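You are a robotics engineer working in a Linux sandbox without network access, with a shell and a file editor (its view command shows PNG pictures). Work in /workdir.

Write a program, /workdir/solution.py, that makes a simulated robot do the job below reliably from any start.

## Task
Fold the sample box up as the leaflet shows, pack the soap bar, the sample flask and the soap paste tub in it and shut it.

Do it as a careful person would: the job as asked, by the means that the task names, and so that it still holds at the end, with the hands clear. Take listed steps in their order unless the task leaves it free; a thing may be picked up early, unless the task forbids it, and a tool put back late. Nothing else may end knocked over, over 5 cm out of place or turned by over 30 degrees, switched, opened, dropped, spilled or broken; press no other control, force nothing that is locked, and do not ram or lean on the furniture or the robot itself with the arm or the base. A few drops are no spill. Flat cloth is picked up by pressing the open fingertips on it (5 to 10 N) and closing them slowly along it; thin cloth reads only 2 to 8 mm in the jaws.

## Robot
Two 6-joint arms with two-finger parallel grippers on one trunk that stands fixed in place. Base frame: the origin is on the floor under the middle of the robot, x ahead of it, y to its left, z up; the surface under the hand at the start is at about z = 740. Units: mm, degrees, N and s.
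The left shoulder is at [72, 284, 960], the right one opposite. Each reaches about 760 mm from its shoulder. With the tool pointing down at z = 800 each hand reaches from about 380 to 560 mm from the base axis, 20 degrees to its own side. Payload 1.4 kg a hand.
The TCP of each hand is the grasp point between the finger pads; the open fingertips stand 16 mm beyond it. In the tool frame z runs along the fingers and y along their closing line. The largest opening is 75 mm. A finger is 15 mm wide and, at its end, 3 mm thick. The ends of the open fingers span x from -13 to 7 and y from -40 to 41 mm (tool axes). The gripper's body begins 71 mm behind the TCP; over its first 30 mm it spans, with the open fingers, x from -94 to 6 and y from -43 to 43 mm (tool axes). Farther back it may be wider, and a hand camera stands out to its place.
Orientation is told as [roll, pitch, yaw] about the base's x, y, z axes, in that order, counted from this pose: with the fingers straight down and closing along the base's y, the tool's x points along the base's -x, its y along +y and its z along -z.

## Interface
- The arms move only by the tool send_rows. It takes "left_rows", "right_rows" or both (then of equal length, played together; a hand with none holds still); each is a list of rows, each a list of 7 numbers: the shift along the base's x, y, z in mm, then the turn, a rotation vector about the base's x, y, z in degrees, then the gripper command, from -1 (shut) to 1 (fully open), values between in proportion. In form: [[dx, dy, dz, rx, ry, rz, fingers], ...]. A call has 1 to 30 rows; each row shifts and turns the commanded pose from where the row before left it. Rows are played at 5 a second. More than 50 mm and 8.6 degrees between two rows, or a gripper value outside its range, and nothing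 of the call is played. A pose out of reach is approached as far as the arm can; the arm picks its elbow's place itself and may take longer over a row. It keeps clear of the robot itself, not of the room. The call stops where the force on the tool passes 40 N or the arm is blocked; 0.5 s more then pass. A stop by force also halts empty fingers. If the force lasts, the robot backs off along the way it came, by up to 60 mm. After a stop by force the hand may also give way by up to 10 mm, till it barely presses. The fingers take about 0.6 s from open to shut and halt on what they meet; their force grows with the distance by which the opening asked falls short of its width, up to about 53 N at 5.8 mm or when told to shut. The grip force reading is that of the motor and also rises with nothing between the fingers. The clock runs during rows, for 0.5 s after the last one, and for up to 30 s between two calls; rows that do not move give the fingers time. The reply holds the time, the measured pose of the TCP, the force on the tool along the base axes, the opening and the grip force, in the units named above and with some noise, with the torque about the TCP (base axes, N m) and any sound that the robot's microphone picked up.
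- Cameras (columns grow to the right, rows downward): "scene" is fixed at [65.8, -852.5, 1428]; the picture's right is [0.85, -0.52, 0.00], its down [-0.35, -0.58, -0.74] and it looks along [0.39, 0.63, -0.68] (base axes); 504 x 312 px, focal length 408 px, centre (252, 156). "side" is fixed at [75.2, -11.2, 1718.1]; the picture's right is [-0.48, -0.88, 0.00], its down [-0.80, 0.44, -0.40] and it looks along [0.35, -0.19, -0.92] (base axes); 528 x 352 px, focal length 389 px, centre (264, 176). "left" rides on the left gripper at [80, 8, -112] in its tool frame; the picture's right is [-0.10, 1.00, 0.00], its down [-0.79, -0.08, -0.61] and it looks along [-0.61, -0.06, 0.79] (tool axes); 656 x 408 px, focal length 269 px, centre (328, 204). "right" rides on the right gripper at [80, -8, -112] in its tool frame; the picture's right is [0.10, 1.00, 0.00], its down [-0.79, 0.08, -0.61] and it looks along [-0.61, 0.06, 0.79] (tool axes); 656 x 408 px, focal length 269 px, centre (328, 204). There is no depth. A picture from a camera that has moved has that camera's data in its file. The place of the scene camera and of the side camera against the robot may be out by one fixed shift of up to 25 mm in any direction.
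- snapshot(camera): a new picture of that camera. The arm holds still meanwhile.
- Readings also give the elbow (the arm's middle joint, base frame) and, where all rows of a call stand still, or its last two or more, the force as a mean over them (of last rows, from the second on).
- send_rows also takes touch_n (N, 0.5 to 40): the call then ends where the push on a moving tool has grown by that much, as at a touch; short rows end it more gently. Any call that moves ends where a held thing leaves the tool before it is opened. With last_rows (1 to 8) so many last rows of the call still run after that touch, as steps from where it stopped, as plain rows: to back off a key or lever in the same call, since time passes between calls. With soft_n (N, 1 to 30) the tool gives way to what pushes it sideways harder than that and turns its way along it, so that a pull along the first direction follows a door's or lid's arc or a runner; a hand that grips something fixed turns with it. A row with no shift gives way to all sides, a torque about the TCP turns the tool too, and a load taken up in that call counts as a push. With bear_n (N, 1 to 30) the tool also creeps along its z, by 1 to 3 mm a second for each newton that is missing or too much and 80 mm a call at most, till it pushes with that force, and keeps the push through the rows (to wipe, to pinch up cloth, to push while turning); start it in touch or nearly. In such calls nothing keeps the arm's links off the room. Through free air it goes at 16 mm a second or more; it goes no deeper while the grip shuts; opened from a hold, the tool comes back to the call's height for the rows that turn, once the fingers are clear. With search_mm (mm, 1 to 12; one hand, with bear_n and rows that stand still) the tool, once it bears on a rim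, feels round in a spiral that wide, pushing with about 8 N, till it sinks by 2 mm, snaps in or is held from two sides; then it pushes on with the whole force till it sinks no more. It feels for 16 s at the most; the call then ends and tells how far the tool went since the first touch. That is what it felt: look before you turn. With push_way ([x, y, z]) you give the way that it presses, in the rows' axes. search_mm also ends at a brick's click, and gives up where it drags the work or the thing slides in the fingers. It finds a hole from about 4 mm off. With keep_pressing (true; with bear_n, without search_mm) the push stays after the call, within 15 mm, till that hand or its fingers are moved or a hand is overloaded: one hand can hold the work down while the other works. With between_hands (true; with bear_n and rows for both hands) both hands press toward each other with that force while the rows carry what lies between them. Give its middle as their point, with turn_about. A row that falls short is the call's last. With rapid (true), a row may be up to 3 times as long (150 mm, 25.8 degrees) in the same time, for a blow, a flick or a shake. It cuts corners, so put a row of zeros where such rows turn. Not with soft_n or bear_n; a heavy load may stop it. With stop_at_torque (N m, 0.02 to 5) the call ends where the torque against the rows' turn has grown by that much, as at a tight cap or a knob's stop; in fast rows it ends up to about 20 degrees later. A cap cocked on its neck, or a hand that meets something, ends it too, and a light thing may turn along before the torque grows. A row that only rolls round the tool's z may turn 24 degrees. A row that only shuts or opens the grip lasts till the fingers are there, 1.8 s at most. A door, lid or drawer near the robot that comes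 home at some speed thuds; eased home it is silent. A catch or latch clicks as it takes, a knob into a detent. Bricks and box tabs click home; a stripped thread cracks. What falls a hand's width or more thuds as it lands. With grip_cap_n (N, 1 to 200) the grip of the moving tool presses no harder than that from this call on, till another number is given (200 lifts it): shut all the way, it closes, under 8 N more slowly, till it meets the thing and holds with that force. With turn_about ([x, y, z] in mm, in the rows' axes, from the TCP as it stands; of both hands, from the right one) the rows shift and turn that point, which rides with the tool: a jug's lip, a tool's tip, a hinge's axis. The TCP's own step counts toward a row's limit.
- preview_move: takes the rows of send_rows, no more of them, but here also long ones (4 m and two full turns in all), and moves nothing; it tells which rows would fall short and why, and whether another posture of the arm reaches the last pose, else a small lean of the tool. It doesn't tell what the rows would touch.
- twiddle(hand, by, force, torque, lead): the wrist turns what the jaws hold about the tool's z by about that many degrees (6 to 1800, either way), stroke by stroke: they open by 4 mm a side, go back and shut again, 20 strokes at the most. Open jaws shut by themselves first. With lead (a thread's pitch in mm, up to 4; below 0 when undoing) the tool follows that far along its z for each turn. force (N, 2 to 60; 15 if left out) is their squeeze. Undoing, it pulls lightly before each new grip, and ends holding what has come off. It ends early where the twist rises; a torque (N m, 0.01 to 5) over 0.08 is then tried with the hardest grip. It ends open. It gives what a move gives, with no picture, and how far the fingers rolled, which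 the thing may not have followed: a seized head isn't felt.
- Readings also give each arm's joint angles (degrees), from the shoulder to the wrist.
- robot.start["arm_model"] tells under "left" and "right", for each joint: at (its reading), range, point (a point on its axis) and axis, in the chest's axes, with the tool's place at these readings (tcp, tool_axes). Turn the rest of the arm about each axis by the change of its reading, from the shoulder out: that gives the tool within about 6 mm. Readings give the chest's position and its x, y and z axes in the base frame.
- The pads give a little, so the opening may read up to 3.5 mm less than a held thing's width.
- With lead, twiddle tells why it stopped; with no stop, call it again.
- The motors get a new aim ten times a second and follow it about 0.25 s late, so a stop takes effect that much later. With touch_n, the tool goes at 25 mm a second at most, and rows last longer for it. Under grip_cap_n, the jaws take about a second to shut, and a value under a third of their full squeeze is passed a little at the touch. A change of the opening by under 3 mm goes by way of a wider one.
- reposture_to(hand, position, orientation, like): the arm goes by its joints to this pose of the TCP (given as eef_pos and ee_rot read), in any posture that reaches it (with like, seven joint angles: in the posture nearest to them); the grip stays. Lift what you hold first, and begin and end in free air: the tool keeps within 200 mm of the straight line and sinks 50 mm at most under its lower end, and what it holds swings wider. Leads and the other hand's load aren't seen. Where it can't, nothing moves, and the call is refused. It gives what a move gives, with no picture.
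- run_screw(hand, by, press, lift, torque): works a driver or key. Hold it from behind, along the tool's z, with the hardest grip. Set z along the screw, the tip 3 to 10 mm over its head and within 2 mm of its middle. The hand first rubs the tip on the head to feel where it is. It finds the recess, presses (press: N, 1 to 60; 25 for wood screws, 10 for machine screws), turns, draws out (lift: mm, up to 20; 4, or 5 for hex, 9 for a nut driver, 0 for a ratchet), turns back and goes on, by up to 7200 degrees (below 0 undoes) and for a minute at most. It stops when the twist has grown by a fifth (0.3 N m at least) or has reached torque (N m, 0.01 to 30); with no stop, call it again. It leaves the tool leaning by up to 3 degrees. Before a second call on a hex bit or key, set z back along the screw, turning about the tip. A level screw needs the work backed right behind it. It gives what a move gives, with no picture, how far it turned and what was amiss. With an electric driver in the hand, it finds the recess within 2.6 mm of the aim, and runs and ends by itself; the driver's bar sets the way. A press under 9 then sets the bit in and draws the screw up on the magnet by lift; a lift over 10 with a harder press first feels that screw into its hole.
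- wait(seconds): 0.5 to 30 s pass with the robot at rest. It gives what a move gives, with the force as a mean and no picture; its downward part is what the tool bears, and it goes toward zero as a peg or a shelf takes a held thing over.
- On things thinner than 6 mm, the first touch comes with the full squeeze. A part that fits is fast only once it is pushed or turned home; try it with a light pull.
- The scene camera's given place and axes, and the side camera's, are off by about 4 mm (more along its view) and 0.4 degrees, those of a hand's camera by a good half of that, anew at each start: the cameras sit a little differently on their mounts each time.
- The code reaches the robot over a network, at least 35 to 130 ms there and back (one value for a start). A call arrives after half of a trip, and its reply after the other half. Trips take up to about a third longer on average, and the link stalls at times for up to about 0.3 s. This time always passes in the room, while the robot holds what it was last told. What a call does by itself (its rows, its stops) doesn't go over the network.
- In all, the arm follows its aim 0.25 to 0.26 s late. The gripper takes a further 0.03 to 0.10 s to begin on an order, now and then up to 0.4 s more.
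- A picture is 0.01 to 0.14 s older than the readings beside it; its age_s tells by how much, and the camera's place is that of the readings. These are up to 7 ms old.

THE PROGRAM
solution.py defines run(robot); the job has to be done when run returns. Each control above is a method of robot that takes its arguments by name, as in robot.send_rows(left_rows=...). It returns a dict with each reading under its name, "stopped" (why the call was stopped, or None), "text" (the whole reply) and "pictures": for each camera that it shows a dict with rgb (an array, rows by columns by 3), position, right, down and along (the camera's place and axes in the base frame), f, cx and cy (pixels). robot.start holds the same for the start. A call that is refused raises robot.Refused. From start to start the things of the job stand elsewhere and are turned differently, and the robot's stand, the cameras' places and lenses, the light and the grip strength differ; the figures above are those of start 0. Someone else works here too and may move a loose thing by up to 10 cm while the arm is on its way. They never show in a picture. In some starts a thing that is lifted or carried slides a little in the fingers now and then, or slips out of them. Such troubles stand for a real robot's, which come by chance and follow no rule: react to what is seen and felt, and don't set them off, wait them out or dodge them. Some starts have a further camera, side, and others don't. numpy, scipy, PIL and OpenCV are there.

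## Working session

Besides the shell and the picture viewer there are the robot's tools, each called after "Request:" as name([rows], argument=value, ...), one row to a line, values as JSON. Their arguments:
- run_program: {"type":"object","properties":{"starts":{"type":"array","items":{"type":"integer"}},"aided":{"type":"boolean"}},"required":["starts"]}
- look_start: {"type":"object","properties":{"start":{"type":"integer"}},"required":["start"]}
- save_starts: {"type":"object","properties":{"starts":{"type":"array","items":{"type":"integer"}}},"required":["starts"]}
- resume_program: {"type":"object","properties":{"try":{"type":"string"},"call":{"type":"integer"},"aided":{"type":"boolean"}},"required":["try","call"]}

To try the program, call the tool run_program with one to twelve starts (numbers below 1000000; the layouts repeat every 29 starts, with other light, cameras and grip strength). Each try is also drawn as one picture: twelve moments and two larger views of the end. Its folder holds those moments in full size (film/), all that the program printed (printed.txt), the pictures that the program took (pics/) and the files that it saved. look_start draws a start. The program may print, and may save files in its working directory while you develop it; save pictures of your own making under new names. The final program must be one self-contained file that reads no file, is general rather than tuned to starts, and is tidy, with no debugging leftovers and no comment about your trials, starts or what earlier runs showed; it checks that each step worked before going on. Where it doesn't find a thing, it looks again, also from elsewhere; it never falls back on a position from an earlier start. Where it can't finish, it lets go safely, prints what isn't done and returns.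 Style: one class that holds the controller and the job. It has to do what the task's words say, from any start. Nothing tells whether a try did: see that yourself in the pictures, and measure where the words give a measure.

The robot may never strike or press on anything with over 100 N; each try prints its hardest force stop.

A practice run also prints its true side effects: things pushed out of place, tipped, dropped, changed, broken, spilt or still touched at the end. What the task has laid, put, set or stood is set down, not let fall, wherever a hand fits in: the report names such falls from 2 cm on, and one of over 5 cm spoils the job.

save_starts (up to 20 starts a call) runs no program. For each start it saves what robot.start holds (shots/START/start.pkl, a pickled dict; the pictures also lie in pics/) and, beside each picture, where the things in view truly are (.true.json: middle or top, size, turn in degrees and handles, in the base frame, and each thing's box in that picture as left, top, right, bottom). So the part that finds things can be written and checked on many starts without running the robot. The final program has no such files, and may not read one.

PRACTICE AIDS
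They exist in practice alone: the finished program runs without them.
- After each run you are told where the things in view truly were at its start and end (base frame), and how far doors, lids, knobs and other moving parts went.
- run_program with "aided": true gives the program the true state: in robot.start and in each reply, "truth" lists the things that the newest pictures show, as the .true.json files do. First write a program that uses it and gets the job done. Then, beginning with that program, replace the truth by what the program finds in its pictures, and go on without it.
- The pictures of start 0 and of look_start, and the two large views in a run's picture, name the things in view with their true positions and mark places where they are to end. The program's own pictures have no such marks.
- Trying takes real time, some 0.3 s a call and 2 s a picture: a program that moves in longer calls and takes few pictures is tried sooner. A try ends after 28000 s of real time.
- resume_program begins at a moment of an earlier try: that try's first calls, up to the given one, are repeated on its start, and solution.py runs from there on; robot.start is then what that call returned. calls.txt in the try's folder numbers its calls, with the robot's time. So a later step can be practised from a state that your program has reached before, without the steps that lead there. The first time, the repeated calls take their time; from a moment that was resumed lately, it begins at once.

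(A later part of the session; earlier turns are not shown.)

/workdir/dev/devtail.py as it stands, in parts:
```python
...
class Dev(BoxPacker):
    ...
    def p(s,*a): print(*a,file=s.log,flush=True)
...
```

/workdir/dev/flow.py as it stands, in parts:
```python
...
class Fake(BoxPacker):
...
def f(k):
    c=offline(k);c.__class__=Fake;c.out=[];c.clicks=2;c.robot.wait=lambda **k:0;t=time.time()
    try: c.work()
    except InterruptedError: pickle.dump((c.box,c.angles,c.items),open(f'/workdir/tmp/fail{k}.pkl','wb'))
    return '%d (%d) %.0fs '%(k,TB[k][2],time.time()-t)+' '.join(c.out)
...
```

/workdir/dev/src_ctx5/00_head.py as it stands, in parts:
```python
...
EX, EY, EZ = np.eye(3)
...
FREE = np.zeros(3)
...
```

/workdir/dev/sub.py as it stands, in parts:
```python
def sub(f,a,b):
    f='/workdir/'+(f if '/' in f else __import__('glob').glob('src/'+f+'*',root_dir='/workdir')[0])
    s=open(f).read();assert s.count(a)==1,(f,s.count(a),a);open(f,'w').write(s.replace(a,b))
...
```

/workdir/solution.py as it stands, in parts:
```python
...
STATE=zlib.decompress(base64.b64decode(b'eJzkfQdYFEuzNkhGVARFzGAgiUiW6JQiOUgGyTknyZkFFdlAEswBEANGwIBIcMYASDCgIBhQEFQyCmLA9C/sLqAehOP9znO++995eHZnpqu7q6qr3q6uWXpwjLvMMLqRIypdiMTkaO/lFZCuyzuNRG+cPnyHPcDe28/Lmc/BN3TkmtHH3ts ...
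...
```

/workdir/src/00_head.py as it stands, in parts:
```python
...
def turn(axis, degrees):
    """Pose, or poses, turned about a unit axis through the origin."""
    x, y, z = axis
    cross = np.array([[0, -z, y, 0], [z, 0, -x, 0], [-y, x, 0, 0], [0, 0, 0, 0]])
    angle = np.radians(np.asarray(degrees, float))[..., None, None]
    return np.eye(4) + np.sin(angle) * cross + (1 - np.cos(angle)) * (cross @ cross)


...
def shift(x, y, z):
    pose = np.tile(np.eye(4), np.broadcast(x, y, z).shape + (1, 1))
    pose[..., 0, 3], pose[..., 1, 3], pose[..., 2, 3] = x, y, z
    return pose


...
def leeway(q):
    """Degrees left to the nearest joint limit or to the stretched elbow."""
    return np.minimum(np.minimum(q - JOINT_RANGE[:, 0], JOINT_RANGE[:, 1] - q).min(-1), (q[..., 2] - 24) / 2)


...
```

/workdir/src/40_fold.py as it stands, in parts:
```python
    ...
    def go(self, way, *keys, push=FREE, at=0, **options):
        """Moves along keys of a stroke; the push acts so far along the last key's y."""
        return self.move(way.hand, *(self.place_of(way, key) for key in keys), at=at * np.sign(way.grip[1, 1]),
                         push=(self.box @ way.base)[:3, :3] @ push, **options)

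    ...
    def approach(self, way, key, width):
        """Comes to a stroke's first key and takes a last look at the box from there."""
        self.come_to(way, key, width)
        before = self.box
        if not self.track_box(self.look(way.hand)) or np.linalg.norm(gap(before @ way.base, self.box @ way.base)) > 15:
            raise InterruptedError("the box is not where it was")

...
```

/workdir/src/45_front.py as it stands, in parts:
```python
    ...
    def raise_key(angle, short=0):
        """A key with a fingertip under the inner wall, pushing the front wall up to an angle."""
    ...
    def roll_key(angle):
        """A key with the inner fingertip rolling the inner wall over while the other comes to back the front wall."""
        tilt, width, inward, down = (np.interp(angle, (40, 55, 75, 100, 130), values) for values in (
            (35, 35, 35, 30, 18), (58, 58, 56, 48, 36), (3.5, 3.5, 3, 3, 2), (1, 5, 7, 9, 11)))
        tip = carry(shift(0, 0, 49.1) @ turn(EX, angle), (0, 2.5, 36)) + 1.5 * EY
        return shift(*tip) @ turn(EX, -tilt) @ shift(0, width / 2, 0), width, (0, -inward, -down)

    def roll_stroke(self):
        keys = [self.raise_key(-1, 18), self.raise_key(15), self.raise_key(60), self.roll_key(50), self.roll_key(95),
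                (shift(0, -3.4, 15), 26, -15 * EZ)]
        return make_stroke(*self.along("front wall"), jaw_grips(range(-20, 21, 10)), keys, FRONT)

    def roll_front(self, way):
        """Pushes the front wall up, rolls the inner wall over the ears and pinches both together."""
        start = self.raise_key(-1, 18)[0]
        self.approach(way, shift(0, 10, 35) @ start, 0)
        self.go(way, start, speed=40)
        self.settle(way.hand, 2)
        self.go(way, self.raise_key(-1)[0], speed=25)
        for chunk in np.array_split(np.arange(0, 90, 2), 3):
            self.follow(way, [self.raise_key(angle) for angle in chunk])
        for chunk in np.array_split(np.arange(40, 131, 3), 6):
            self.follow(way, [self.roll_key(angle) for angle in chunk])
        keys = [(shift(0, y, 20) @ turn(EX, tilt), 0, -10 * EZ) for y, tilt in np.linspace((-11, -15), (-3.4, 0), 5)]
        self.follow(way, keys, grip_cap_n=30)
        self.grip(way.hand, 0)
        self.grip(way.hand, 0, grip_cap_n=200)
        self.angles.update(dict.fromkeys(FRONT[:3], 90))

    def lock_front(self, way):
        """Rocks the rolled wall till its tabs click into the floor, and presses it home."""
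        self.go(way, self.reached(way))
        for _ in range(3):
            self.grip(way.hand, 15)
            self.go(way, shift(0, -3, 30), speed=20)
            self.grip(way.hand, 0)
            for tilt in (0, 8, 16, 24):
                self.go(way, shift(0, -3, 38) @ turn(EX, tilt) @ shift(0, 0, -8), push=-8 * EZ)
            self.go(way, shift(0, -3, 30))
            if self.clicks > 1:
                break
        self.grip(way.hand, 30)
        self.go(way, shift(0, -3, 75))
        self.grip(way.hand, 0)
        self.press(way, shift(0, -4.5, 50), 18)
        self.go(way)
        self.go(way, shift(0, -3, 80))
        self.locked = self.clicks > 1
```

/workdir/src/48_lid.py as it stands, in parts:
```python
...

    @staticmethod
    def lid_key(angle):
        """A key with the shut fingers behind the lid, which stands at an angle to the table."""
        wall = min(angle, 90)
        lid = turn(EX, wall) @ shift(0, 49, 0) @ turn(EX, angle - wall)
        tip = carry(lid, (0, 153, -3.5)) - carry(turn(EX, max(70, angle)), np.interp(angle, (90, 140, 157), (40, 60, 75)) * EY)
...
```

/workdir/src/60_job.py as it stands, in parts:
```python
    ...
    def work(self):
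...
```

```bash
cd /workdir; cat src/60_job.py dev/devtail.py dev/build.py dev/dry.py dev/lib.py dev/flow.py dev/fs dev/k dev/l
```

```text
    # ---- the job

    def better_place(self, stroke, hold, limit, least):
        """A route to where a stroke costs under a limit, or else the least, with that cost."""
        best = None
        for count, route in enumerate(self.box_routes()):
            way = self.plan(stroke, route[-1], hold, least)
            if way and self.carry_way(route[-1], []):
                least, best = way.cost, route
            if best and least < limit + count / 200:
                break
        return best, least

    def prepare(self, stroke, hold=None, limit=2.5):
        """The way to do a stroke, after the box has been slid to where that goes well."""
        way = self.plan(stroke, self.box, hold)
        for _ in range(3):
            if way and way.cost < limit + 0.7 or not self.can_slide():
                break
            route, least = self.better_place(stroke, hold, limit, way.cost - 0.7 if way else 99)
            if not route:
                break
            self.clear_way(route)
            self.slide_box(route)
            way, limit = self.plan(stroke, self.box, hold), max(limit, least)
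        if not way:
            raise InterruptedError("no arm can get at it")
        return way

    def clear_way(self, route):
        """Puts aside the samples that the box would meet on a route."""
        points = carry(np.array(route), self.card_points()).reshape(-1, 3)
        for name in list(self.items):
            if not self.is_inside(name) and block_distance(points, sample_block(name, self.items[name])).min() < 4:
                self.pack(name, route)
                self.withdraw()

    def can_slide(self):
        return max(self.angles[name] for name in SIDES) > 40

    def fold_panel(self, name):
        angle = 102 if name == "lid flap" else 140
        while angle > 90 and not self.can_slide() and not self.plan(self.lift_stroke(name, angle - 90), self.box):
            angle -= 10
        way = self.prepare(self.lift_stroke(name, angle - 90))
        if self.angles[name] < 15:
            self.lift(name, way)
        else:
            self.straddle(name, way)
        self.pinch_up(name, way, angle)

    def fold_wing(self, name):
        self.overbent[name] = self.overbent.get(name, 148) + 5
        self.flatten(name, self.prepare(self.lift_stroke(name, 50)), self.overbent[name])

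    def fold_ear(self, name):
        start = max(self.angles[name], 0)
        for end in (150, 125, 105, 85, 65):
            way = self.plan(self.ear_stroke(name, start, end), self.box)
            if way and way.cost < 3.5 and (end == 150 or rest_angle(end) > start + 20):
                return self.twist_ear(name, way, start, end)
        end = 150 if start > 20 else 85
        self.twist_ear(name, self.prepare(self.ear_stroke(name, start, end)), start, end)

    def crease_front(self):
        way = self.prepare(self.lift_stroke("wall top", 0, 40), limit=1.8)
        self.lift("wall top", way)
        self.go(way, lift_pose(0, 66, 40), width=70)

    def fold_front(self):
        way = self.prepare(self.roll_stroke(), floor_hold(), 4.5)
        self.hold_down(way.hold)
        self.roll_front(way)
        self.lock_front(way)

    def fold_back(self):
        stroke = self.open_stroke(65)
        way = self.prepare(stroke, floor_hold(), 3.5)
        self.hold_down(way.hold)
        self.raise_lid(way, 65)

    def pack(self, name, route=()):
        self.find_sample(name)
        for margin in (10, 2, -8):
            self.room = furniture(self.table, margin)
            way = self.plan_transfer(name, route)
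            if way:
                return self.transfer(name, way)
        raise InterruptedError("no arm can get at it")

    def shut_box(self):
        self.shut_lid(self.prepare(self.shut_stroke(), self.tuck_stroke(), 4), 104)

    def open_steps(self):
        """The steps that are not yet done, in their order, each as its words, its method and its arguments."""
        angles = self.angles
        steps = [(f"fold the {name} up", angles[name] < 76, self.fold_panel, name) for name in SIDES]
        steps += [(f"fold the {name} in", angles[name] < 80, self.fold_ear, name) for name in EARS]
        steps += [("crease the wall top", not self.locked and angles["wall top"] < 5, self.crease_front),
                  ("roll the front wall over", not self.locked, self.fold_front)]
        for name in WINGS:
            steps += [(f"fold the {name} up", angles[name] < 72, self.fold_panel, name),
                      (f"fold the {name} in", angles[name] < 87 or name not in self.overbent, self.fold_wing, name)]
        steps += [("fold the lid flap in", angles["lid flap"] < 42, self.fold_panel, "lid flap"),
                  ("fold the back wall up", angles["back wall"] < 18, self.fold_back)]
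        steps += [(f"pack the {name}", not self.is_packed(name), self.pack, name) for name in SAMPLES]
        steps.append(("shut the lid", angles["back wall"] + angles["lid"] < 172, self.shut_box))
        steps = [(words, *action) for words, needed, *action in steps if needed]
        if angles["left side"] < 15 > angles["right side"]:
            ways = [self.plan(self.lift_stroke(name, 50), self.box) or self.plan(self.lift_stroke(name, 0), self.box) for name in SIDES]
            if ways[1] and (not ways[0] or ways[1].cost < ways[0].cost):
                steps[:2] = steps[1::-1]
        return steps

    def withdraw(self):
        """Lets go and takes both hands away."""
        for hand, arm in self.arms.items():
            if arm.push.any():
                self.move(hand)
            if self.reading[hand + "_width"] > arm.width + 1.5:
                self.grip(hand, self.reading[hand + "_width"] + 14, grip_cap_n=200)
        for hand in sorted(HANDS, key=lambda hand: -self.aim(hand)[2, 3]):
            height = self.aim(hand)[2, 3] - TABLE
            if height < 30:
                self.move(hand, self.aim(hand) @ shift(0, 0, height - 40))
            self.travel(hand, REST)
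        self.room = furniture(self.table, 10)

    def work(self):
        self.survey()
        self.observe()
        tries = {}
        while steps := self.open_steps():
            words, method, *arguments = steps[0]
            tries[words] = tries.get(words, 0) + 1
            if tries[words] > 6:
                print("Not done:", "; ".join(step[0] for step in steps))
                return
            self.attempt(words, method, arguments)
        print("The box is folded, packed and shut.")

    def attempt(self, words, method, arguments):
        try:
            method(*arguments)
        except (InterruptedError, self.robot.Refused) as trouble:
            print(f"Could not {words}: {trouble}")
        self.withdraw()
        self.observe()


import pickle, time, os, sys
DRY=globals().get('DRY');MODE='truth'
np.set_printoptions(precision=1, suppress=True, linewidth=200)
SH={'inner wall':'iw','wall top':'wt','front wall':'fw','back wall':'bw','lid':'lid','lid flap':'flap','left side':'Ls','right side':'Rs','left front ear':'Lfe','right front ear':'Rfe','left back ear':'Lbe','right back ear':'Rbe','left lid wing':'Lw','right lid wing':'Rw'}
class Link:
    def __init__(s, robot, owner): s.r=robot; s.o=owner; s.start=robot.start; s.Refused=robot.Refused
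    def __getattr__(s, name):
        def call(**k):
            try: r=getattr(s.r,name)(**k)
            except s.Refused as e: s.o.p('!! refused',name,str(e)[:150]);raise
            s.o.calls+=1
            if 'truth' in r:
                s.o.seen=r['truth']
                for t in r['truth']: s.o.T[t['name'].replace('sample box ','')]=t
            if r.get('stopped') or 'out of reach' in r['text']: s.o.p(s.o.calls,'stop',(r['stopped'] or '')[8:62],*[l[:150] for l in r['text'].split('\n') if 'reach' in l],*['w%.1f g%.0f'%(r[h+'_width'],r[h+'_gripper_force']) for h in HANDS],s.o.truth())
            return r
        return call
class Dev(BoxPacker):
    def __init__(s, robot, state=None):
        s.calls=0; s.T={}; s.seen=robot.start.get('truth',[])
        for t in s.seen: s.T[t['name'].replace('sample box ','')]=t
        if state: s.__dict__.update(pickle.loads(state)); s.robot=Link(robot,s)
        else: super().__init__(Link(robot,s))
        s.log=open('log.txt','w')
        for a in s.arms.values(): a.__dict__.setdefault('load',np.zeros((0,3)))
    def p(s,*a): print(*a,file=s.log,flush=True)
    def mark(s,name):
        pickle.dump({k:v for k,v in s.__dict__.items() if k not in('robot','log','fit')},open(f'state_{name}.pkl','wb'))
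        s.p('MARK',name,'call',s.calls)
    def truth(s):
        o=[]
        for t in s.seen:
            n=t['name'].replace('sample box ','')
            if n in SH and (abs(t['now'])>0.5 or (SH[n]+'=')[:3] in getattr(s,'told',{})): o.append('%s=%.0f'%(SH[n],t['now']+1e-3))
            if t['name']=='sample box': o.append('box(%d %d %d y%d t%d)'%(*t['centre'],t['yaw'],t['tilt']))
        new=[x for x in sorted(o) if s.__dict__.setdefault('told',{}).get(x[:3])!=x];s.told.update({x[:3]:x for x in new})
        return ' '.join(new)
    def true_place(s):
        b=s.T['sample box'];return np.array([*b['centre'][:2],b['yaw']])
    def play(s,tracks,**k):
        for h,t in tracks.items():
            m=min(leeway(q) for q,*_ in t)
            if m<2: s.p('!! leeway',h,round(m),min((q for q,*_ in t),key=leeway))
            assert m>-5
        q0={h:s.read_joints(h) for h in tracks}
        try: return super().play(tracks,**k)
        finally:
            with open('moves.pk','ab') as f:
                for h in tracks: a=s.arms[h];pickle.dump((h,sys._getframe(1).f_code.co_name,q0[h],s.read_joints(h),joints_for(h,a.sent@shift(0,0,TIP)),a.way,a.push,a.aim-s.true_joints(h),len(tracks[h])),f)
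            r=s.reading;B=inverse(s.box) if s.box is not None else np.eye(4)
            extra=[l for l in r['text'].split('\n') if not l.startswith(('left_','right_','chest','clock','left joints','right joints')) and 'mean' not in l and 'stops so far' not in l]
            s.p(s.calls,r['clock'],*['%s aim%s e%s F%s w%.1f g%.0f'%(h[0].upper(),(B@s.aim(h))[:3,3].round().astype(int),gap(B@s.aim(h),B@s.tip(h))[:3],(B[:3,:3]@r[h+'_ft_force']).round().astype(int),r[h+'_width'],r[h+'_gripper_force']) for h in tracks],*extra,s.truth())
    def look(s,camera):
        v=super().look(camera)
        pickle.dump(dict({k:x for k,x in v.items() if k!='image'},T=s.T,seen=s.seen,box=s.box,arms=s.arms,reading={k:x for k,x in s.reading.items() if k!='pictures'}),open('v%03d_%s.pkl'%(s.calls,camera),'wb'))
        s.p(s.calls,'look',camera,s.truth())
        return v
    def find_mount(s,*a):
        if not DRY: super().find_mount(*a)
    def fit_blank(s,view,guess,reach):
        if DRY: return guess,0,0
        t=time.process_time();o=super().fit_blank(view,guess,reach);s.p('  fit_blank seen',o[2],gap(guess,o[0]),'%.1fs'%(time.process_time()-t));return o
    def calibrate(s):
        super().calibrate();s.p('  calib',s.places[s.place],'rms %.2f'%s.fit.fun.std(),*[s.arms[h].error[:6] for h in HANDS])
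    def track_box(s,view):
        if DRY: return True
        if MODE=='truth': retruth(s);trueangles(s);trueroom(s);return True
        return super().track_box(view)
    def track_sample(s,name,view):
        if DRY: return True
        if MODE=='truth': trueroom(s);return True
        return super().track_sample(name,view)
    def prepare(s,*a,**k):
        t=time.process_time();w=super().prepare(*a,**k);show(s,w);return w
    def slide_box(s,t):
        s.p('=to',gap(np.eye(4),inverse(s.table)@t[-1])[[0,1,5]].round());super().slide_box(t)
    def check_card(s,h):
        if not DRY: super().check_card(h)
    def attempt(s,words,method,arguments):
        s.n=getattr(s,'n',0)+1;s.p('== STEP',s.n,words);t=time.process_time()
        def m(*a):
            try: method(*a)
            except InterruptedError as e: s.p('!! failed',e);raise
        super().attempt(words,m,arguments);s.mark(str(s.n));s.p('cpu %.0f'%(time.process_time()-t))
        if s.n>=globals().get('LAST',99): raise SystemExit
def retruth(c):
    if not hasattr(c,'off'): c.off=c.box@inverse(on_table(*c.true_place()))
    c.box=c.off@on_table(*c.true_place())

def trueroom(c):
    for n in ('soap bar','sample flask','soap paste tub'):
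        if n in c.T:
            t=c.T[n];c.items[n]=getattr(c,'off',np.eye(4))@shift(*t['centre'])@turn(EZ,t['yaw'])
def show(c,w):
    for x in (w,getattr(w,'hold',None)):
        if x: R=(x.base@x.grip);c.p('  way',x.hand,'cost %.2f'%x.cost,'base',x.base[:3,3],'z',R[:3,2],'x',R[:3,0])
def setroom(c,tb):
    P=c.table=on_table(*tb)
    c.room=furniture(P,10)
def trueangles(c):
    for n in PANELS:
        if n in c.T: c.angles[n]=c.T[n]['now']
import sys,glob,base64,zlib,pickle
src=''.join(open(f).read() for f in sorted(glob.glob('/workdir/src/[0-8]*.py')))
if len(sys.argv)>1:
    src+=open('/workdir/dev/devtail.py').read()
    st=None
    if len(sys.argv)>2:
        d=pickle.load(open(f'/workdir/runs/{sys.argv[2]}/state_{sys.argv[3]}.pkl','rb'));d['reading'].pop('pictures',None)
        print('resume call',d['calls']);st=base64.b64encode(zlib.compress(pickle.dumps(d)))
    src+='\nimport base64,zlib\nSTATE=%s\n'%('zlib.decompress(base64.b64decode(%r))'%st if st else None)
    src+=open(f'/workdir/dev/{sys.argv[1]}.py').read()
else: src+=open('/workdir/src/90_run.py').read()
open('/workdir/solution.py','w').write(src)
compile(src,'solution.py','exec')
# kinematic stub: python3 dev/dry.py [start]  (runs solution.py in tmp/dry)
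import sys,os,pickle,copy,numpy as np,time,traceback
from scipy.spatial.transform import Rotation as Ro
k=int(sys.argv[1]) if len(sys.argv)>1 else 4
os.makedirs('/workdir/tmp/dry',exist_ok=True);os.chdir('/workdir/tmp/dry')
G={'DRY':True};exec(compile(open('/workdir/solution.py').read(),'/workdir/solution.py','exec'),G)
class R:
    Refused=RuntimeError
    def __init__(s):
        s.start=pickle.load(open(f'/workdir/shots/{k}/start.pkl','rb'));s.start['truth']=list(pickle.load(open('/workdir/dev/true.pkl','rb'))[k][3].values())
        s.r=dict(s.start,stopped=None,text='')
        if G.get('STATE'):
            st=pickle.loads(G['STATE']);s.r.update(st['reading']);s.r['truth']=list(st['T'].values())
            for h,a in st['arms'].items(): s.r[h+'_eef_pos']=a.sent[:3,3];s.r[h+'_ee_rot']=Ro.from_matrix((a.sent@G['DOWN'])[:3,:3]).as_euler('xyz',degrees=True)
    def send_rows(s,**o):
        for h in('left','right'):
            for r in o.get(h+'_rows',[]):
                s.r[h+'_eef_pos']=np.add(s.r[h+'_eef_pos'],r[:3]);s.r[h+'_width']=(r[6]+1)*37.5
                s.r[h+'_ee_rot']=(Ro.from_rotvec(r[3:6],degrees=True)*Ro.from_euler('xyz',s.r[h+'_ee_rot'],degrees=True)).as_euler('xyz',degrees=True)
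        return dict(s.r)
    def snapshot(s,**o): return dict(s.r)
    wait=snapshot
t=time.time()
try: G['run'](R());print('dry ok %.0fs'%(time.time()-t))
except Exception: print(''.join(traceback.format_exc().splitlines(True)[-9:]));open('/workdir/solution.py','w').write('syntax error')
import sys,pickle,glob,time,os;sys.path.insert(0,'/workdir/dev')
exec(compile(''.join(open(f).read() for f in sorted(glob.glob('/workdir/src/[0-8]*.py'))),'src','exec'))
open('/workdir/src','r') if 0 else None
from mont import mont
np.set_printoptions(precision=1, suppress=True, linewidth=200)
TR=pickle.load(open('/workdir/dev/true.pkl','rb'))
def startviews(k):
    st=pickle.load(open(f'/workdir/shots/{k}/start.pkl','rb'))
    return st,{n:dict(v,image=v['rgb'].astype(np.float32),pose=frame(np.c_[v["right"],v["down"],v["along"]],v["position"])) for n,v in st['pictures'].items()}
exec(open('/workdir/dev/devtail.py').read())
TB=pickle.load(open('/workdir/dev/tables.pkl','rb'))
def offline(k):
    st=pickle.load(open(f'/workdir/shots/{k}/start.pkl','rb'))
    c=BoxPacker(SimpleNamespace(start=st));c.T=dict(TR[k][3]);c.T.pop('box folding leaflet',0);trueroom(c);setroom(c,TB[k]);c.box=on_table(*TR[k][:3])
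    for a in c.arms.values(): a.aim=REST
    return c
# offline planning of the whole flow: python3 dev/flow.py k k k
import os;os.environ["OMP_NUM_THREADS"]=os.environ["OPENBLAS_NUM_THREADS"]="1"
exec(open('/workdir/dev/lib.py').read())
from multiprocessing import Pool
class Fake(BoxPacker):
    def play(s,tracks,**k):
        for h,t in tracks.items():
            m=min(leeway(q) for q,*_ in t)
            if m<0: s.out.append('LEE%d(%s)'%(m,[f.f_code.co_name for f in (sys._getframe(i) for i in (2,3,4)) if f.f_code.co_name not in('go','move')][0]))
            a=s.arms[h];a.aim,a.width,a.push=t[-1];s.reading[h+'_width']=a.width+(12 if 'lift' in sys._getframe(2).f_code.co_name else 40 if len(a.load) or k.get('grip_cap_n')==40 else 0) if 'lift' not in sys._getframe(3).f_code.co_name else s.reading[h+'_width']
        return True
    def true_joints(s,h): return s.arms[h].aim
    def note(s,r): pass
    def look(s,c): pass
    def survey(s): pass
    def observe(s): pass
    def find_sample(s,n): pass
    def track_box(s,*v): return True
    def track_sample(s,*v): return True
    def check_card(s,h): pass
    def prepare(s,*a,**k):
        w=super().prepare(*a,**k);s.out.append('%s%.1f'%(w.hand[0],w.cost));return w
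    def transfer(s,n,w): s.out.append('%s%.1f'%(w.hand[0],w.cost));super().transfer(n,w)
    def slide_box(s,t):
        s.out.append('>(%d,%d,%d)'%tuple(gap(np.eye(4),inverse(s.table)@t[-1])[[0,1,5]].round()));super().slide_box(t)
    def attempt(s,words,method,arguments):
        s.out.append('| '+(SH.get(arguments[0],arguments[0][-3:]) if arguments else method.__name__))
        try: method(*arguments)
        except InterruptedError as e: s.out.append('FAIL '+str(e));raise
        s.withdraw()
def f(k):
    c=offline(k);c.__class__=Fake;c.out=[];c.clicks=2;c.robot.wait=lambda **k:0;t=time.time()
    try: c.work()
    except InterruptedError: pickle.dump((c.box,c.angles,c.items),open(f'/workdir/tmp/fail{k}.pkl','wb'))
    return '%d (%d) %.0fs '%(k,TB[k][2],time.time()-t)+' '.join(c.out)
if __name__=='__main__':
  with Pool(2) as p:
    for l in p.imap(f,[int(a) for a in sys.argv[1:]] or range(29)): print(l,flush=True)
#!/bin/bash
cd /workdir; timeout 570 python3 dev/flow.py "$@" 2>&1| grep -v "^The box" > tmp/flow.txt; awk '{n=gsub(/>\(/,">("); s=$0; if (s ~ /FAIL|LEE|Not |Error/) print "\n",$1,$2,$3,n,substr(s,length(s)-130); else printf "%s ok(%d %s) ", $1,n,$3}' tmp/flow.txt
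#!/bin/bash
d=$(ls -dt /workdir/runs/* | head -1); if [ $# = 0 ] && [ "$d" = "$(cat /workdir/tmp/lastk 2>/dev/null)" ]; then echo "no new run"; exit; fi; echo $d > /workdir/tmp/lastk
/workdir/dev/l "$@" | grep -E "[a-z]=|^=|stop|MARK|!!|click|thud|sound" | sed -E 's/ (bw|lid|flap|Lw|Rw|fw|wt|iw)=-?[01]\b//g'
#!/bin/bash
d=$(ls -dt /workdir/runs/* | head -1); [ -n "$2" ] && d=$(ls -d /workdir/runs/$2*); echo $d; awk -v m="$1" 'm==""||f{print} $0~"MARK "m" "{f=1}' $d/log.txt | sed "s/  */ /g;s/\[ /[/g;s/ \]/]/g" | cut -c1-170
```

```bash
cd /workdir; grep -oE "^[0-9]+ \(|.{25}LEE.{20}" tmp/flow.txt | tr '\n' ' ' | sed 's/ \([0-9]* (\)/\n\1/g' | grep LEE; echo; grep -E "^(4|18|2) " tmp/flow.txt; ls runs | tail -3; du -sh runs; df -h . | tail -1; nproc
```

```text
3 ( _front >(-315,0,10) r4.5 LEE-20(lock_front) LEE- ront) LEE-45(lock_front) LEE-10(lock_front) LEE- EE-1(press) LEE-1(press) LEE0(press) LEE0(lock_f ront) LEE-11(lock_front) LEE-10(swing) | Lw >(-3
7 ( ront >(-315,-60,10) r2.9 LEE0(swing) | Lw >(-235
9 ( t r1.2 | fold_front r1.6 LEE-12(lock_front) | Lw
10 ( t l1.1 | fold_front r2.0 LEE-20(lock_front) LEE-
11 ( t l2.0 | fold_front r2.2 LEE-8(lock_front) | Lw 
13 ( ront >(-295,-30,10) r4.4 LEE-11(swing) | Lw >(-2
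17 ( t l1.7 | fold_front r1.6 LEE-20(lock_front) LEE-
18 ( ) r1.8 | fold_front r3.9 LEE-7(swing) | Lw >(-21
26 ( 0.7 >(-335,-120,50) l4.6 LEE0(swing) | Lw >(-215
28 ( ) r1.2 | fold_front r2.5 LEE-11(lock_front) | Lw 

2 (90) 44s | Rs l1.1 | Ls >(-275,0,0) l1.1 | Lfe | Lfe | Rfe | Rfe | Lbe >(-255,-60,10) l1.6 | Lbe >(-275,-90,10) l0.9 | Rbe | Rbe >(-315,-150,40) l1.0 | crease_front >(-335,-150,40) l1.6 | fold_front >(-335,-120,60) l3.0 | Lw >(-215,-120,90) l2.3 | Lw l2.3 | Rw l0.2 >(-215,-180,70) l3.2 | Rw l0.3 l0.7 >(-215,-240,70) r2.4 | flap >(-195,-270,50) l1.1 | fold_back >(-315,-180,70) l4.0 | ask l1.2 | bar l0.7 | tub l1.3 | shut_box r3.1
4 (0) 18s | Rs r1.1 | Ls r1.8 | Lfe | Rfe | Lbe | Rbe >(-335,0,-10) l2.0 | Rbe | Rbe | crease_front r1.1 | fold_front r1.3 | Lw >(-235,0,20) l1.3 | Lw l1.3 | Rw l0.8 | Rw l0.8 | flap l0.6 | fold_back >(-235,60,-10) l4.1 | ask r1.1 | bar r0.6 | tub r0.9 | shut_box l3.5
18 (44) 17s | Ls l0.3 | Rs l0.4 | Lfe | Rfe >(-255,-30,0) l2.3 | Rfe | Lbe | Rbe | crease_front >(-275,-30,0) r1.8 | fold_front r3.9 LEE-7(swing) | Lw >(-215,-90,10) l1.9 | Lw l1.9 | Rw l0.3 | Rw l0.3 | flap >(-215,-120,10) l1.7 | fold_back >(-275,-90,0) r3.7 | ask r1.7 | bar r0.7 | tub r2.1 | tub r0.9 | shut_box l2.3
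080_start18
081_start18
082_start18
1.1G	runs
/dev/vda        252G  2.9G   79G   4% /
2
```

```bash
cd /workdir; cat dev/sub.py; cat > tmp/t1.py <<'E'
exec(open('/workdir/dev/flow.py').read().split("if __name__")[0])
op=Fake.play
def play(s,tracks,**k):
    for h,t in tracks.items():
        m=min(leeway(q) for q,*_ in t)
        if m<0:
            import traceback
            print(h,m,s.arms[h].aim,min((q for q,*_ in t),key=leeway),t[-1][0],[f.name for f in traceback.extract_stack()[-6:-1]])
    return op(s,tracks,**k)
Fake.play=play
print(f(18)[-100:])
E
python3 tmp/t1.py
```

```text
def sub(f,a,b):
    f='/workdir/'+(f if '/' in f else __import__('glob').glob('src/'+f+'*',root_dir='/workdir')[0])
    s=open(f).read();assert s.count(a)==1,(f,s.count(a),a);open(f,'w').write(s.replace(a,b))
def cut(f,a,b,new):
    f=f if '/' in f else __import__('glob').glob('/workdir/src/'+f+'*')[0];s=open(f).read();i=s.index(a);j=s.index(b,i) if b else len(s);open(f,'w').write(s[:i]+new+s[j:])
18 (44) 0s | Ls l0.3 FAIL the card slipped out of the fingers
```

```bash
cd /workdir; cat > tmp/t1.py <<'E'
exec(open('/workdir/dev/flow.py').read().split("if __name__")[0].replace("if m<0: s.out","if m<0: print(h,m,s.arms[h].aim,min((q for q,*_ in t),key=leeway),t[-1][0],[f.name for f in __import__('traceback').extract_stack()[-6:-1]]);s.out"))
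print(f(18)[-100:])
E
python3 tmp/t1.py
```

```text
right -7.725720846764309 [-10. -12.  95.  80.  90.   0.] [ 18.6  85.6   8.5  77.3  57.9 -18.1] [ 18.6  85.6   8.5  77.3  57.9 -18.1] ['roll_front', 'approach', 'come_to', 'travel', 'swing']
The box is folded, packed and shut.
,10) l1.7 | fold_back >(-275,-90,0) r3.7 | ask r1.7 | bar r0.7 | tub r2.1 | tub r0.9 | shut_box l2.3
```

```bash
cd /workdir; python3 - <<'E'
exec(open('dev/sub.py').read())
sub('45','''        keys = [self.raise_key(-1, 18), self.raise_key(15), self.raise_key(60), self.roll_key(50), self.roll_key(95),
                (shift(0, -3.4, 15), 26, -15 * EZ)]
''','''        keys = [(shift(0, 0, 25) @ self.raise_key(-1, 18)[0], 0, FREE), self.raise_key(-1, 18), self.raise_key(15), self.raise_key(60),
                self.roll_key(50), self.roll_key(95), (shift(0, -3.4, 15), 26, -15 * EZ), (self.rock_pose(21), 10, FREE)]
''')
sub('45','self.approach(way, shift(0, 10, 35) @ start, 0)','self.approach(way, shift(0, 0, 25) @ start, 0)')
sub('45','''    def roll_stroke(self):''','''    @staticmethod
    def rock_pose(tilt):
        return shift(0, -3, 38) @ turn(EX, tilt) @ shift(0, 0, -8)

    def roll_stroke(self):''')
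sub('45','self.go(way, shift(0, -3, 38) @ turn(EX, tilt) @ shift(0, 0, -8), push=-8 * EZ)','self.go(way, self.rock_pose(tilt), push=-8 * EZ)')
E
cat > dev/all.py <<'E'
def run(robot):
    c=Dev(robot,STATE)
    if STATE: c.survey=lambda:None; c.observe0=c.observe
    t=time.time()
    try: c.work()
    except SystemExit: pass
    finally: c.p('END real %.0f cpu %.0f'%(time.time()-t,time.process_time()))
E
echo '

def run(robot):
    BoxPacker(robot).work()' > src/90_run.py
(dev/fs > tmp/fs.out 2>&1 &) ; python3 dev/build.py all
```

```text
(no output)
```

Request:
run_program(starts=[4], aided=true)

```text
start 4: the program ran to its end; ended at 1375 s after 646 calls; force stops 0; side effects: none; picture: runs/083_start4/film.png
truly, at the start (base frame, mm): sample box middle [429.0, -103.0, 741.0], turned -19.0 degrees; soap bar middle [389.0, -431.0, 751.0], turned -106.0 degrees; sample box inside top [429.0, -102.0, 743.0], turned -19.0 degrees; sample flask middle [642.0, -351.0, 750.0], turned -21.0 degrees; soap paste tub middle [586.0, -465.0, 750.0], turned 20.0 degrees; sample box left side middle [319.0, -67.0, 741.0], turned to 0.0 degrees (shut 90.0, open 0.0); sample box left back ear middle [352.0, 34.0, 741.0], turned to 0.0 degrees (shut 90.0, open 0.0); sample box inner wall middle [377.0, -257.0, 741.0], turned to 0.0 degrees (shut 90.0, open 0.0); sample box left front ear middle [285.0, -168.0, 741.0], turned to -0.0 degrees (shut 90.0, open 0.0); sample box wall top middle [386.0, -231.0, 741.0], turned to -0.0 degrees (shut 90.0, open 0.0); sample box left lid wing middle [395.0, 130.0, 741.0], turned to 0.0 degrees (shut 90.0, open 0.0); sample box back wall middle [462.0, -3.0, 741.0], turned to -0.0 degrees (shut 90.0,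 open 0.0); sample box front wall middle [395.0, -204.0, 741.0], turned to -0.0 degrees (shut 90.0, open 0.0); sample box right front ear middle [505.0, -242.0, 741.0], turned to -0.0 degrees (shut 90.0, open 0.0); sample box lid middle [495.0, 93.0, 741.0], turned to 0.0 degrees (shut 90.0, open 0.0); sample box right side middle [539.0, -140.0, 741.0], turned to 0.0 degrees (shut 90.0, open 0.0)
truly, at the end (base frame, mm): sample box middle [396.0, -106.0, 742.0], turned 2.0 degrees; soap bar middle [389.0, -431.0, 751.0], turned -106.0 degrees; sample box inside top [396.0, -104.0, 743.0], turned 2.0 degrees; sample flask middle [642.0, -351.0, 750.0], turned -21.0 degrees; soap paste tub middle [586.0, -465.0, 750.0], turned 20.0 degrees; sample box inner wall middle [400.0, -226.0, 777.0], turned to 79.2 degrees (shut 90.0, open 0.0); sample box left front ear middle [331.0, -190.0, 771.0], turned to 84.1 degrees (shut 90.0, open 0.0); sample box wall top middle [401.0, -238.0, 755.0], turned to 33.7 degrees (shut 90.0, open 0.0); sample box front wall middle [400.0, -212.0, 747.0], turned to 13.1 degrees (shut 90.0, open 0.0); sample box lid flap middle [385.0, 198.0, 742.0], turned to 0.1 degrees (shut 90.0, open 0.0); sample box left side middle [300.0, -109.0, 766.0], turned to 78.4 degrees (shut 90.0, open 0.0); sample box right front ear middle [464.0, -181.0, 769.0], turned to 91.9 degrees (shut 90.0, open 0.0); sample box left lid wing middle [283.0, 100.0, 742.0], turned to 0.0 degrees (shut 90.0, open 0.0); sample box lid middle [389.0, 101.0, 741.0], turned to 0.0 degrees (shut 90.0, open 0.0); sample box left back ear middle [324.0, -29.0, 771.0], turned to 87.9 degrees (shut 90.0, open 0.0); sample box right side middle [490.0, -103.0, 766.0], turned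 to 83.6 degrees (shut 90.0, open 0.0)
truly, parts that move: sample box left side turns from 90 (shut) to 0 (open) degrees: 0 at the start, 0 to 139.6 on the way, 78.4 at the end; sample box left back ear turns from 90 (shut) to 0 (open) degrees: 0 at the start, -7.3 to 149.4 on the way, 87.9 at the end; sample box inner wall turns from 90 (shut) to 0 (open) degrees: 0 at the start, -0.1 to 132.5 on the way, 79.2 at the end; sample box left front ear turns from 90 (shut) to 0 (open) degrees: -0 at the start, -7.1 to 141.7 on the way, 84.1 at the end; sample box wall top turns from 90 (shut) to 0 (open) degrees: -0 at the start, -0 to 61.3 on the way, 33.7 at the end; sample box left lid wing turns from 90 (shut) to 0 (open) degrees: 0 at the start, 0 to 0 on the way, 0 at the end; sample box back wall turns from 90 (shut) to 0 (open) degrees: -0 at the start, -1.6 to 4.4 on the way, -0 at the end; sample box front wall turns from 90 (shut) to 0 (open) degrees: -0 at the start, -0.3 to 90.7 on the way, 13.1 at the end
Could not crease the wall top: the card slipped out of the fingers
Could not crease the wall top: the card slipped out of the fingers
Not done: roll the front wall over; fold the left lid wing up; fold the left lid wing in; fold the right lid wing up; fold the right lid wing in; fold the lid flap in; fold the back wall up; pack the sample flask; pack the soap bar; pack the soap paste tub; shut the lid
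```

```bash
cd /workdir; cat tmp/fs.out; grep -E "^==|way|!!|cpu|END|=to" runs/083_start4/log.txt | cut -c1-150
```

```text
0 ok(2 12s) 1 ok(6 28s) 2 ok(11 45s) 3 ok(5 17s) 4 ok(3 19s) 5 ok(3 17s) 6 ok(5 24s) 7 ok(6 20s) 8 ok(6 46s) 9 ok(3 20s) 
 10 (0) 15s 2 0(lock_front) | Lw l2.0 | Lw l2.0 | Rw l1.1 | Rw l1.1 | flap l0.3 | fold_back l1.7 | ask r1.5 | bar l0.6 | tub r0.9 | shut_box l1.9
11 ok(4 19s) 12 ok(9 44s) 13 ok(5 35s) 14 ok(4 18s) 15 ok(7 25s) 16 ok(6 24s) 17 ok(2 10s) 18 ok(6 22s) 
 19 (45) 14s 3 ,-10) l3.2 | Lw l3.2 | Rw l0.3 | Rw l0.3 | flap >(-295,-90,-10) l1.2 | fold_back >(-315,-90,0) r3.7 | ask FAIL no arm can get at it
20 ok(4 17s) 21 ok(5 15s) 22 ok(6 18s) 23 ok(9 31s) 24 ok(6 25s) 
 25 (48) 32s 5 .7 | Lw l2.7 | Rw l0.4 | Rw l0.4 | flap l1.6 | fold_back >(-315,-90,-20) l3.6 | ask r0.8 | bar l1.7 | tub FAIL no arm can get at it
26 ok(9 48s) 27 ok(8 46s) 28 ok(4 15s) == STEP 1 fold the right side up
  way right cost 1.03 base [ 91.5 -50.    1.4] z [ 0.  0. -1.] x [-0. -1.  0.]
cpu 1
== STEP 2 fold the left side up
  way right cost 2.74 base [-91.5  50.    1.4] z [ 0.   0.5 -0.9] x [-0.  -0.9 -0.5]
cpu 1
== STEP 3 fold the left front ear in
cpu 2
== STEP 4 fold the right front ear in
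cpu 1
== STEP 5 fold the left back ear in
cpu 1
== STEP 6 fold the right back ear in
cpu 1
== STEP 7 fold the right back ear in
cpu 1
== STEP 8 crease the wall top
  way right cost 0.86 base [  -0.  -125.2    1.6] z [ 0.3 -0.  -0.9] x [-0.9 -0.  -0.3]
!! failed the card slipped out of the fingers
cpu 1
== STEP 9 crease the wall top
  way right cost 0.86 base [  -0.  -125.2    1.3] z [ 0.3  0.  -0.9] x [-0.9  0.  -0.3]
!! failed the card slipped out of the fingers
cpu 1
== STEP 10 roll the front wall over
  way right cost 2.16 base [ 24.  -81.5   1.4] z [ 0.  0. -1.] x [-1.  0.  0.]
  way left cost 1.89 base [ 0.  35.   2.8] z [ 0.3 -0.6 -0.8] x [-0.9 -0.1 -0.3]
cpu 2
== STEP 11 roll the front wall over
  way right cost 2.18 base [ 24.  -81.5   1.4] z [ 0.  0. -1.] x [-1.  0.  0.]
  way left cost 1.97 base [ 0.  35.   2.8] z [ 0.3 -0.6 -0.8] x [-0.9 -0.1 -0.3]
cpu 2
== STEP 12 fold the right front ear in
cpu 1
== STEP 13 roll the front wall over
  way right cost 2.03 base [ 12.  -81.5   1.4] z [ 0.  0. -1.] x [-1.  0.  0.]
  way left cost 1.96 base [ 0.  35.   2.8] z [ 0.3 -0.6 -0.8] x [-0.9 -0.1 -0.3]
cpu 1
== STEP 14 roll the front wall over
  way right cost 1.89 base [ 12.  -81.5   1.4] z [ 0.  0. -1.] x [-1.  0.  0.]
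  way left cost 1.82 base [ 0.  35.   2.8] z [ 0.3 -0.6 -0.8] x [-0.9 -0.1 -0.3]
cpu 2
== STEP 15 roll the front wall over
  way right cost 1.86 base [ 12.  -81.5   1.4] z [ 0.  0. -1.] x [-1.  0.  0.]
  way left cost 1.79 base [ 0.  35.   2.8] z [ 0.3 -0.6 -0.8] x [-0.9 -0.1 -0.3]
cpu 2
== STEP 16 roll the front wall over
  way right cost 1.86 base [ 12.  -81.5   1.4] z [ 0.  0. -1.] x [-1.  0.  0.]
  way left cost 1.80 base [ 0.  35.   2.8] z [ 0.3 -0.6 -0.8] x [-0.9 -0.1 -0.3]
cpu 2
END real 1755 cpu 31
```

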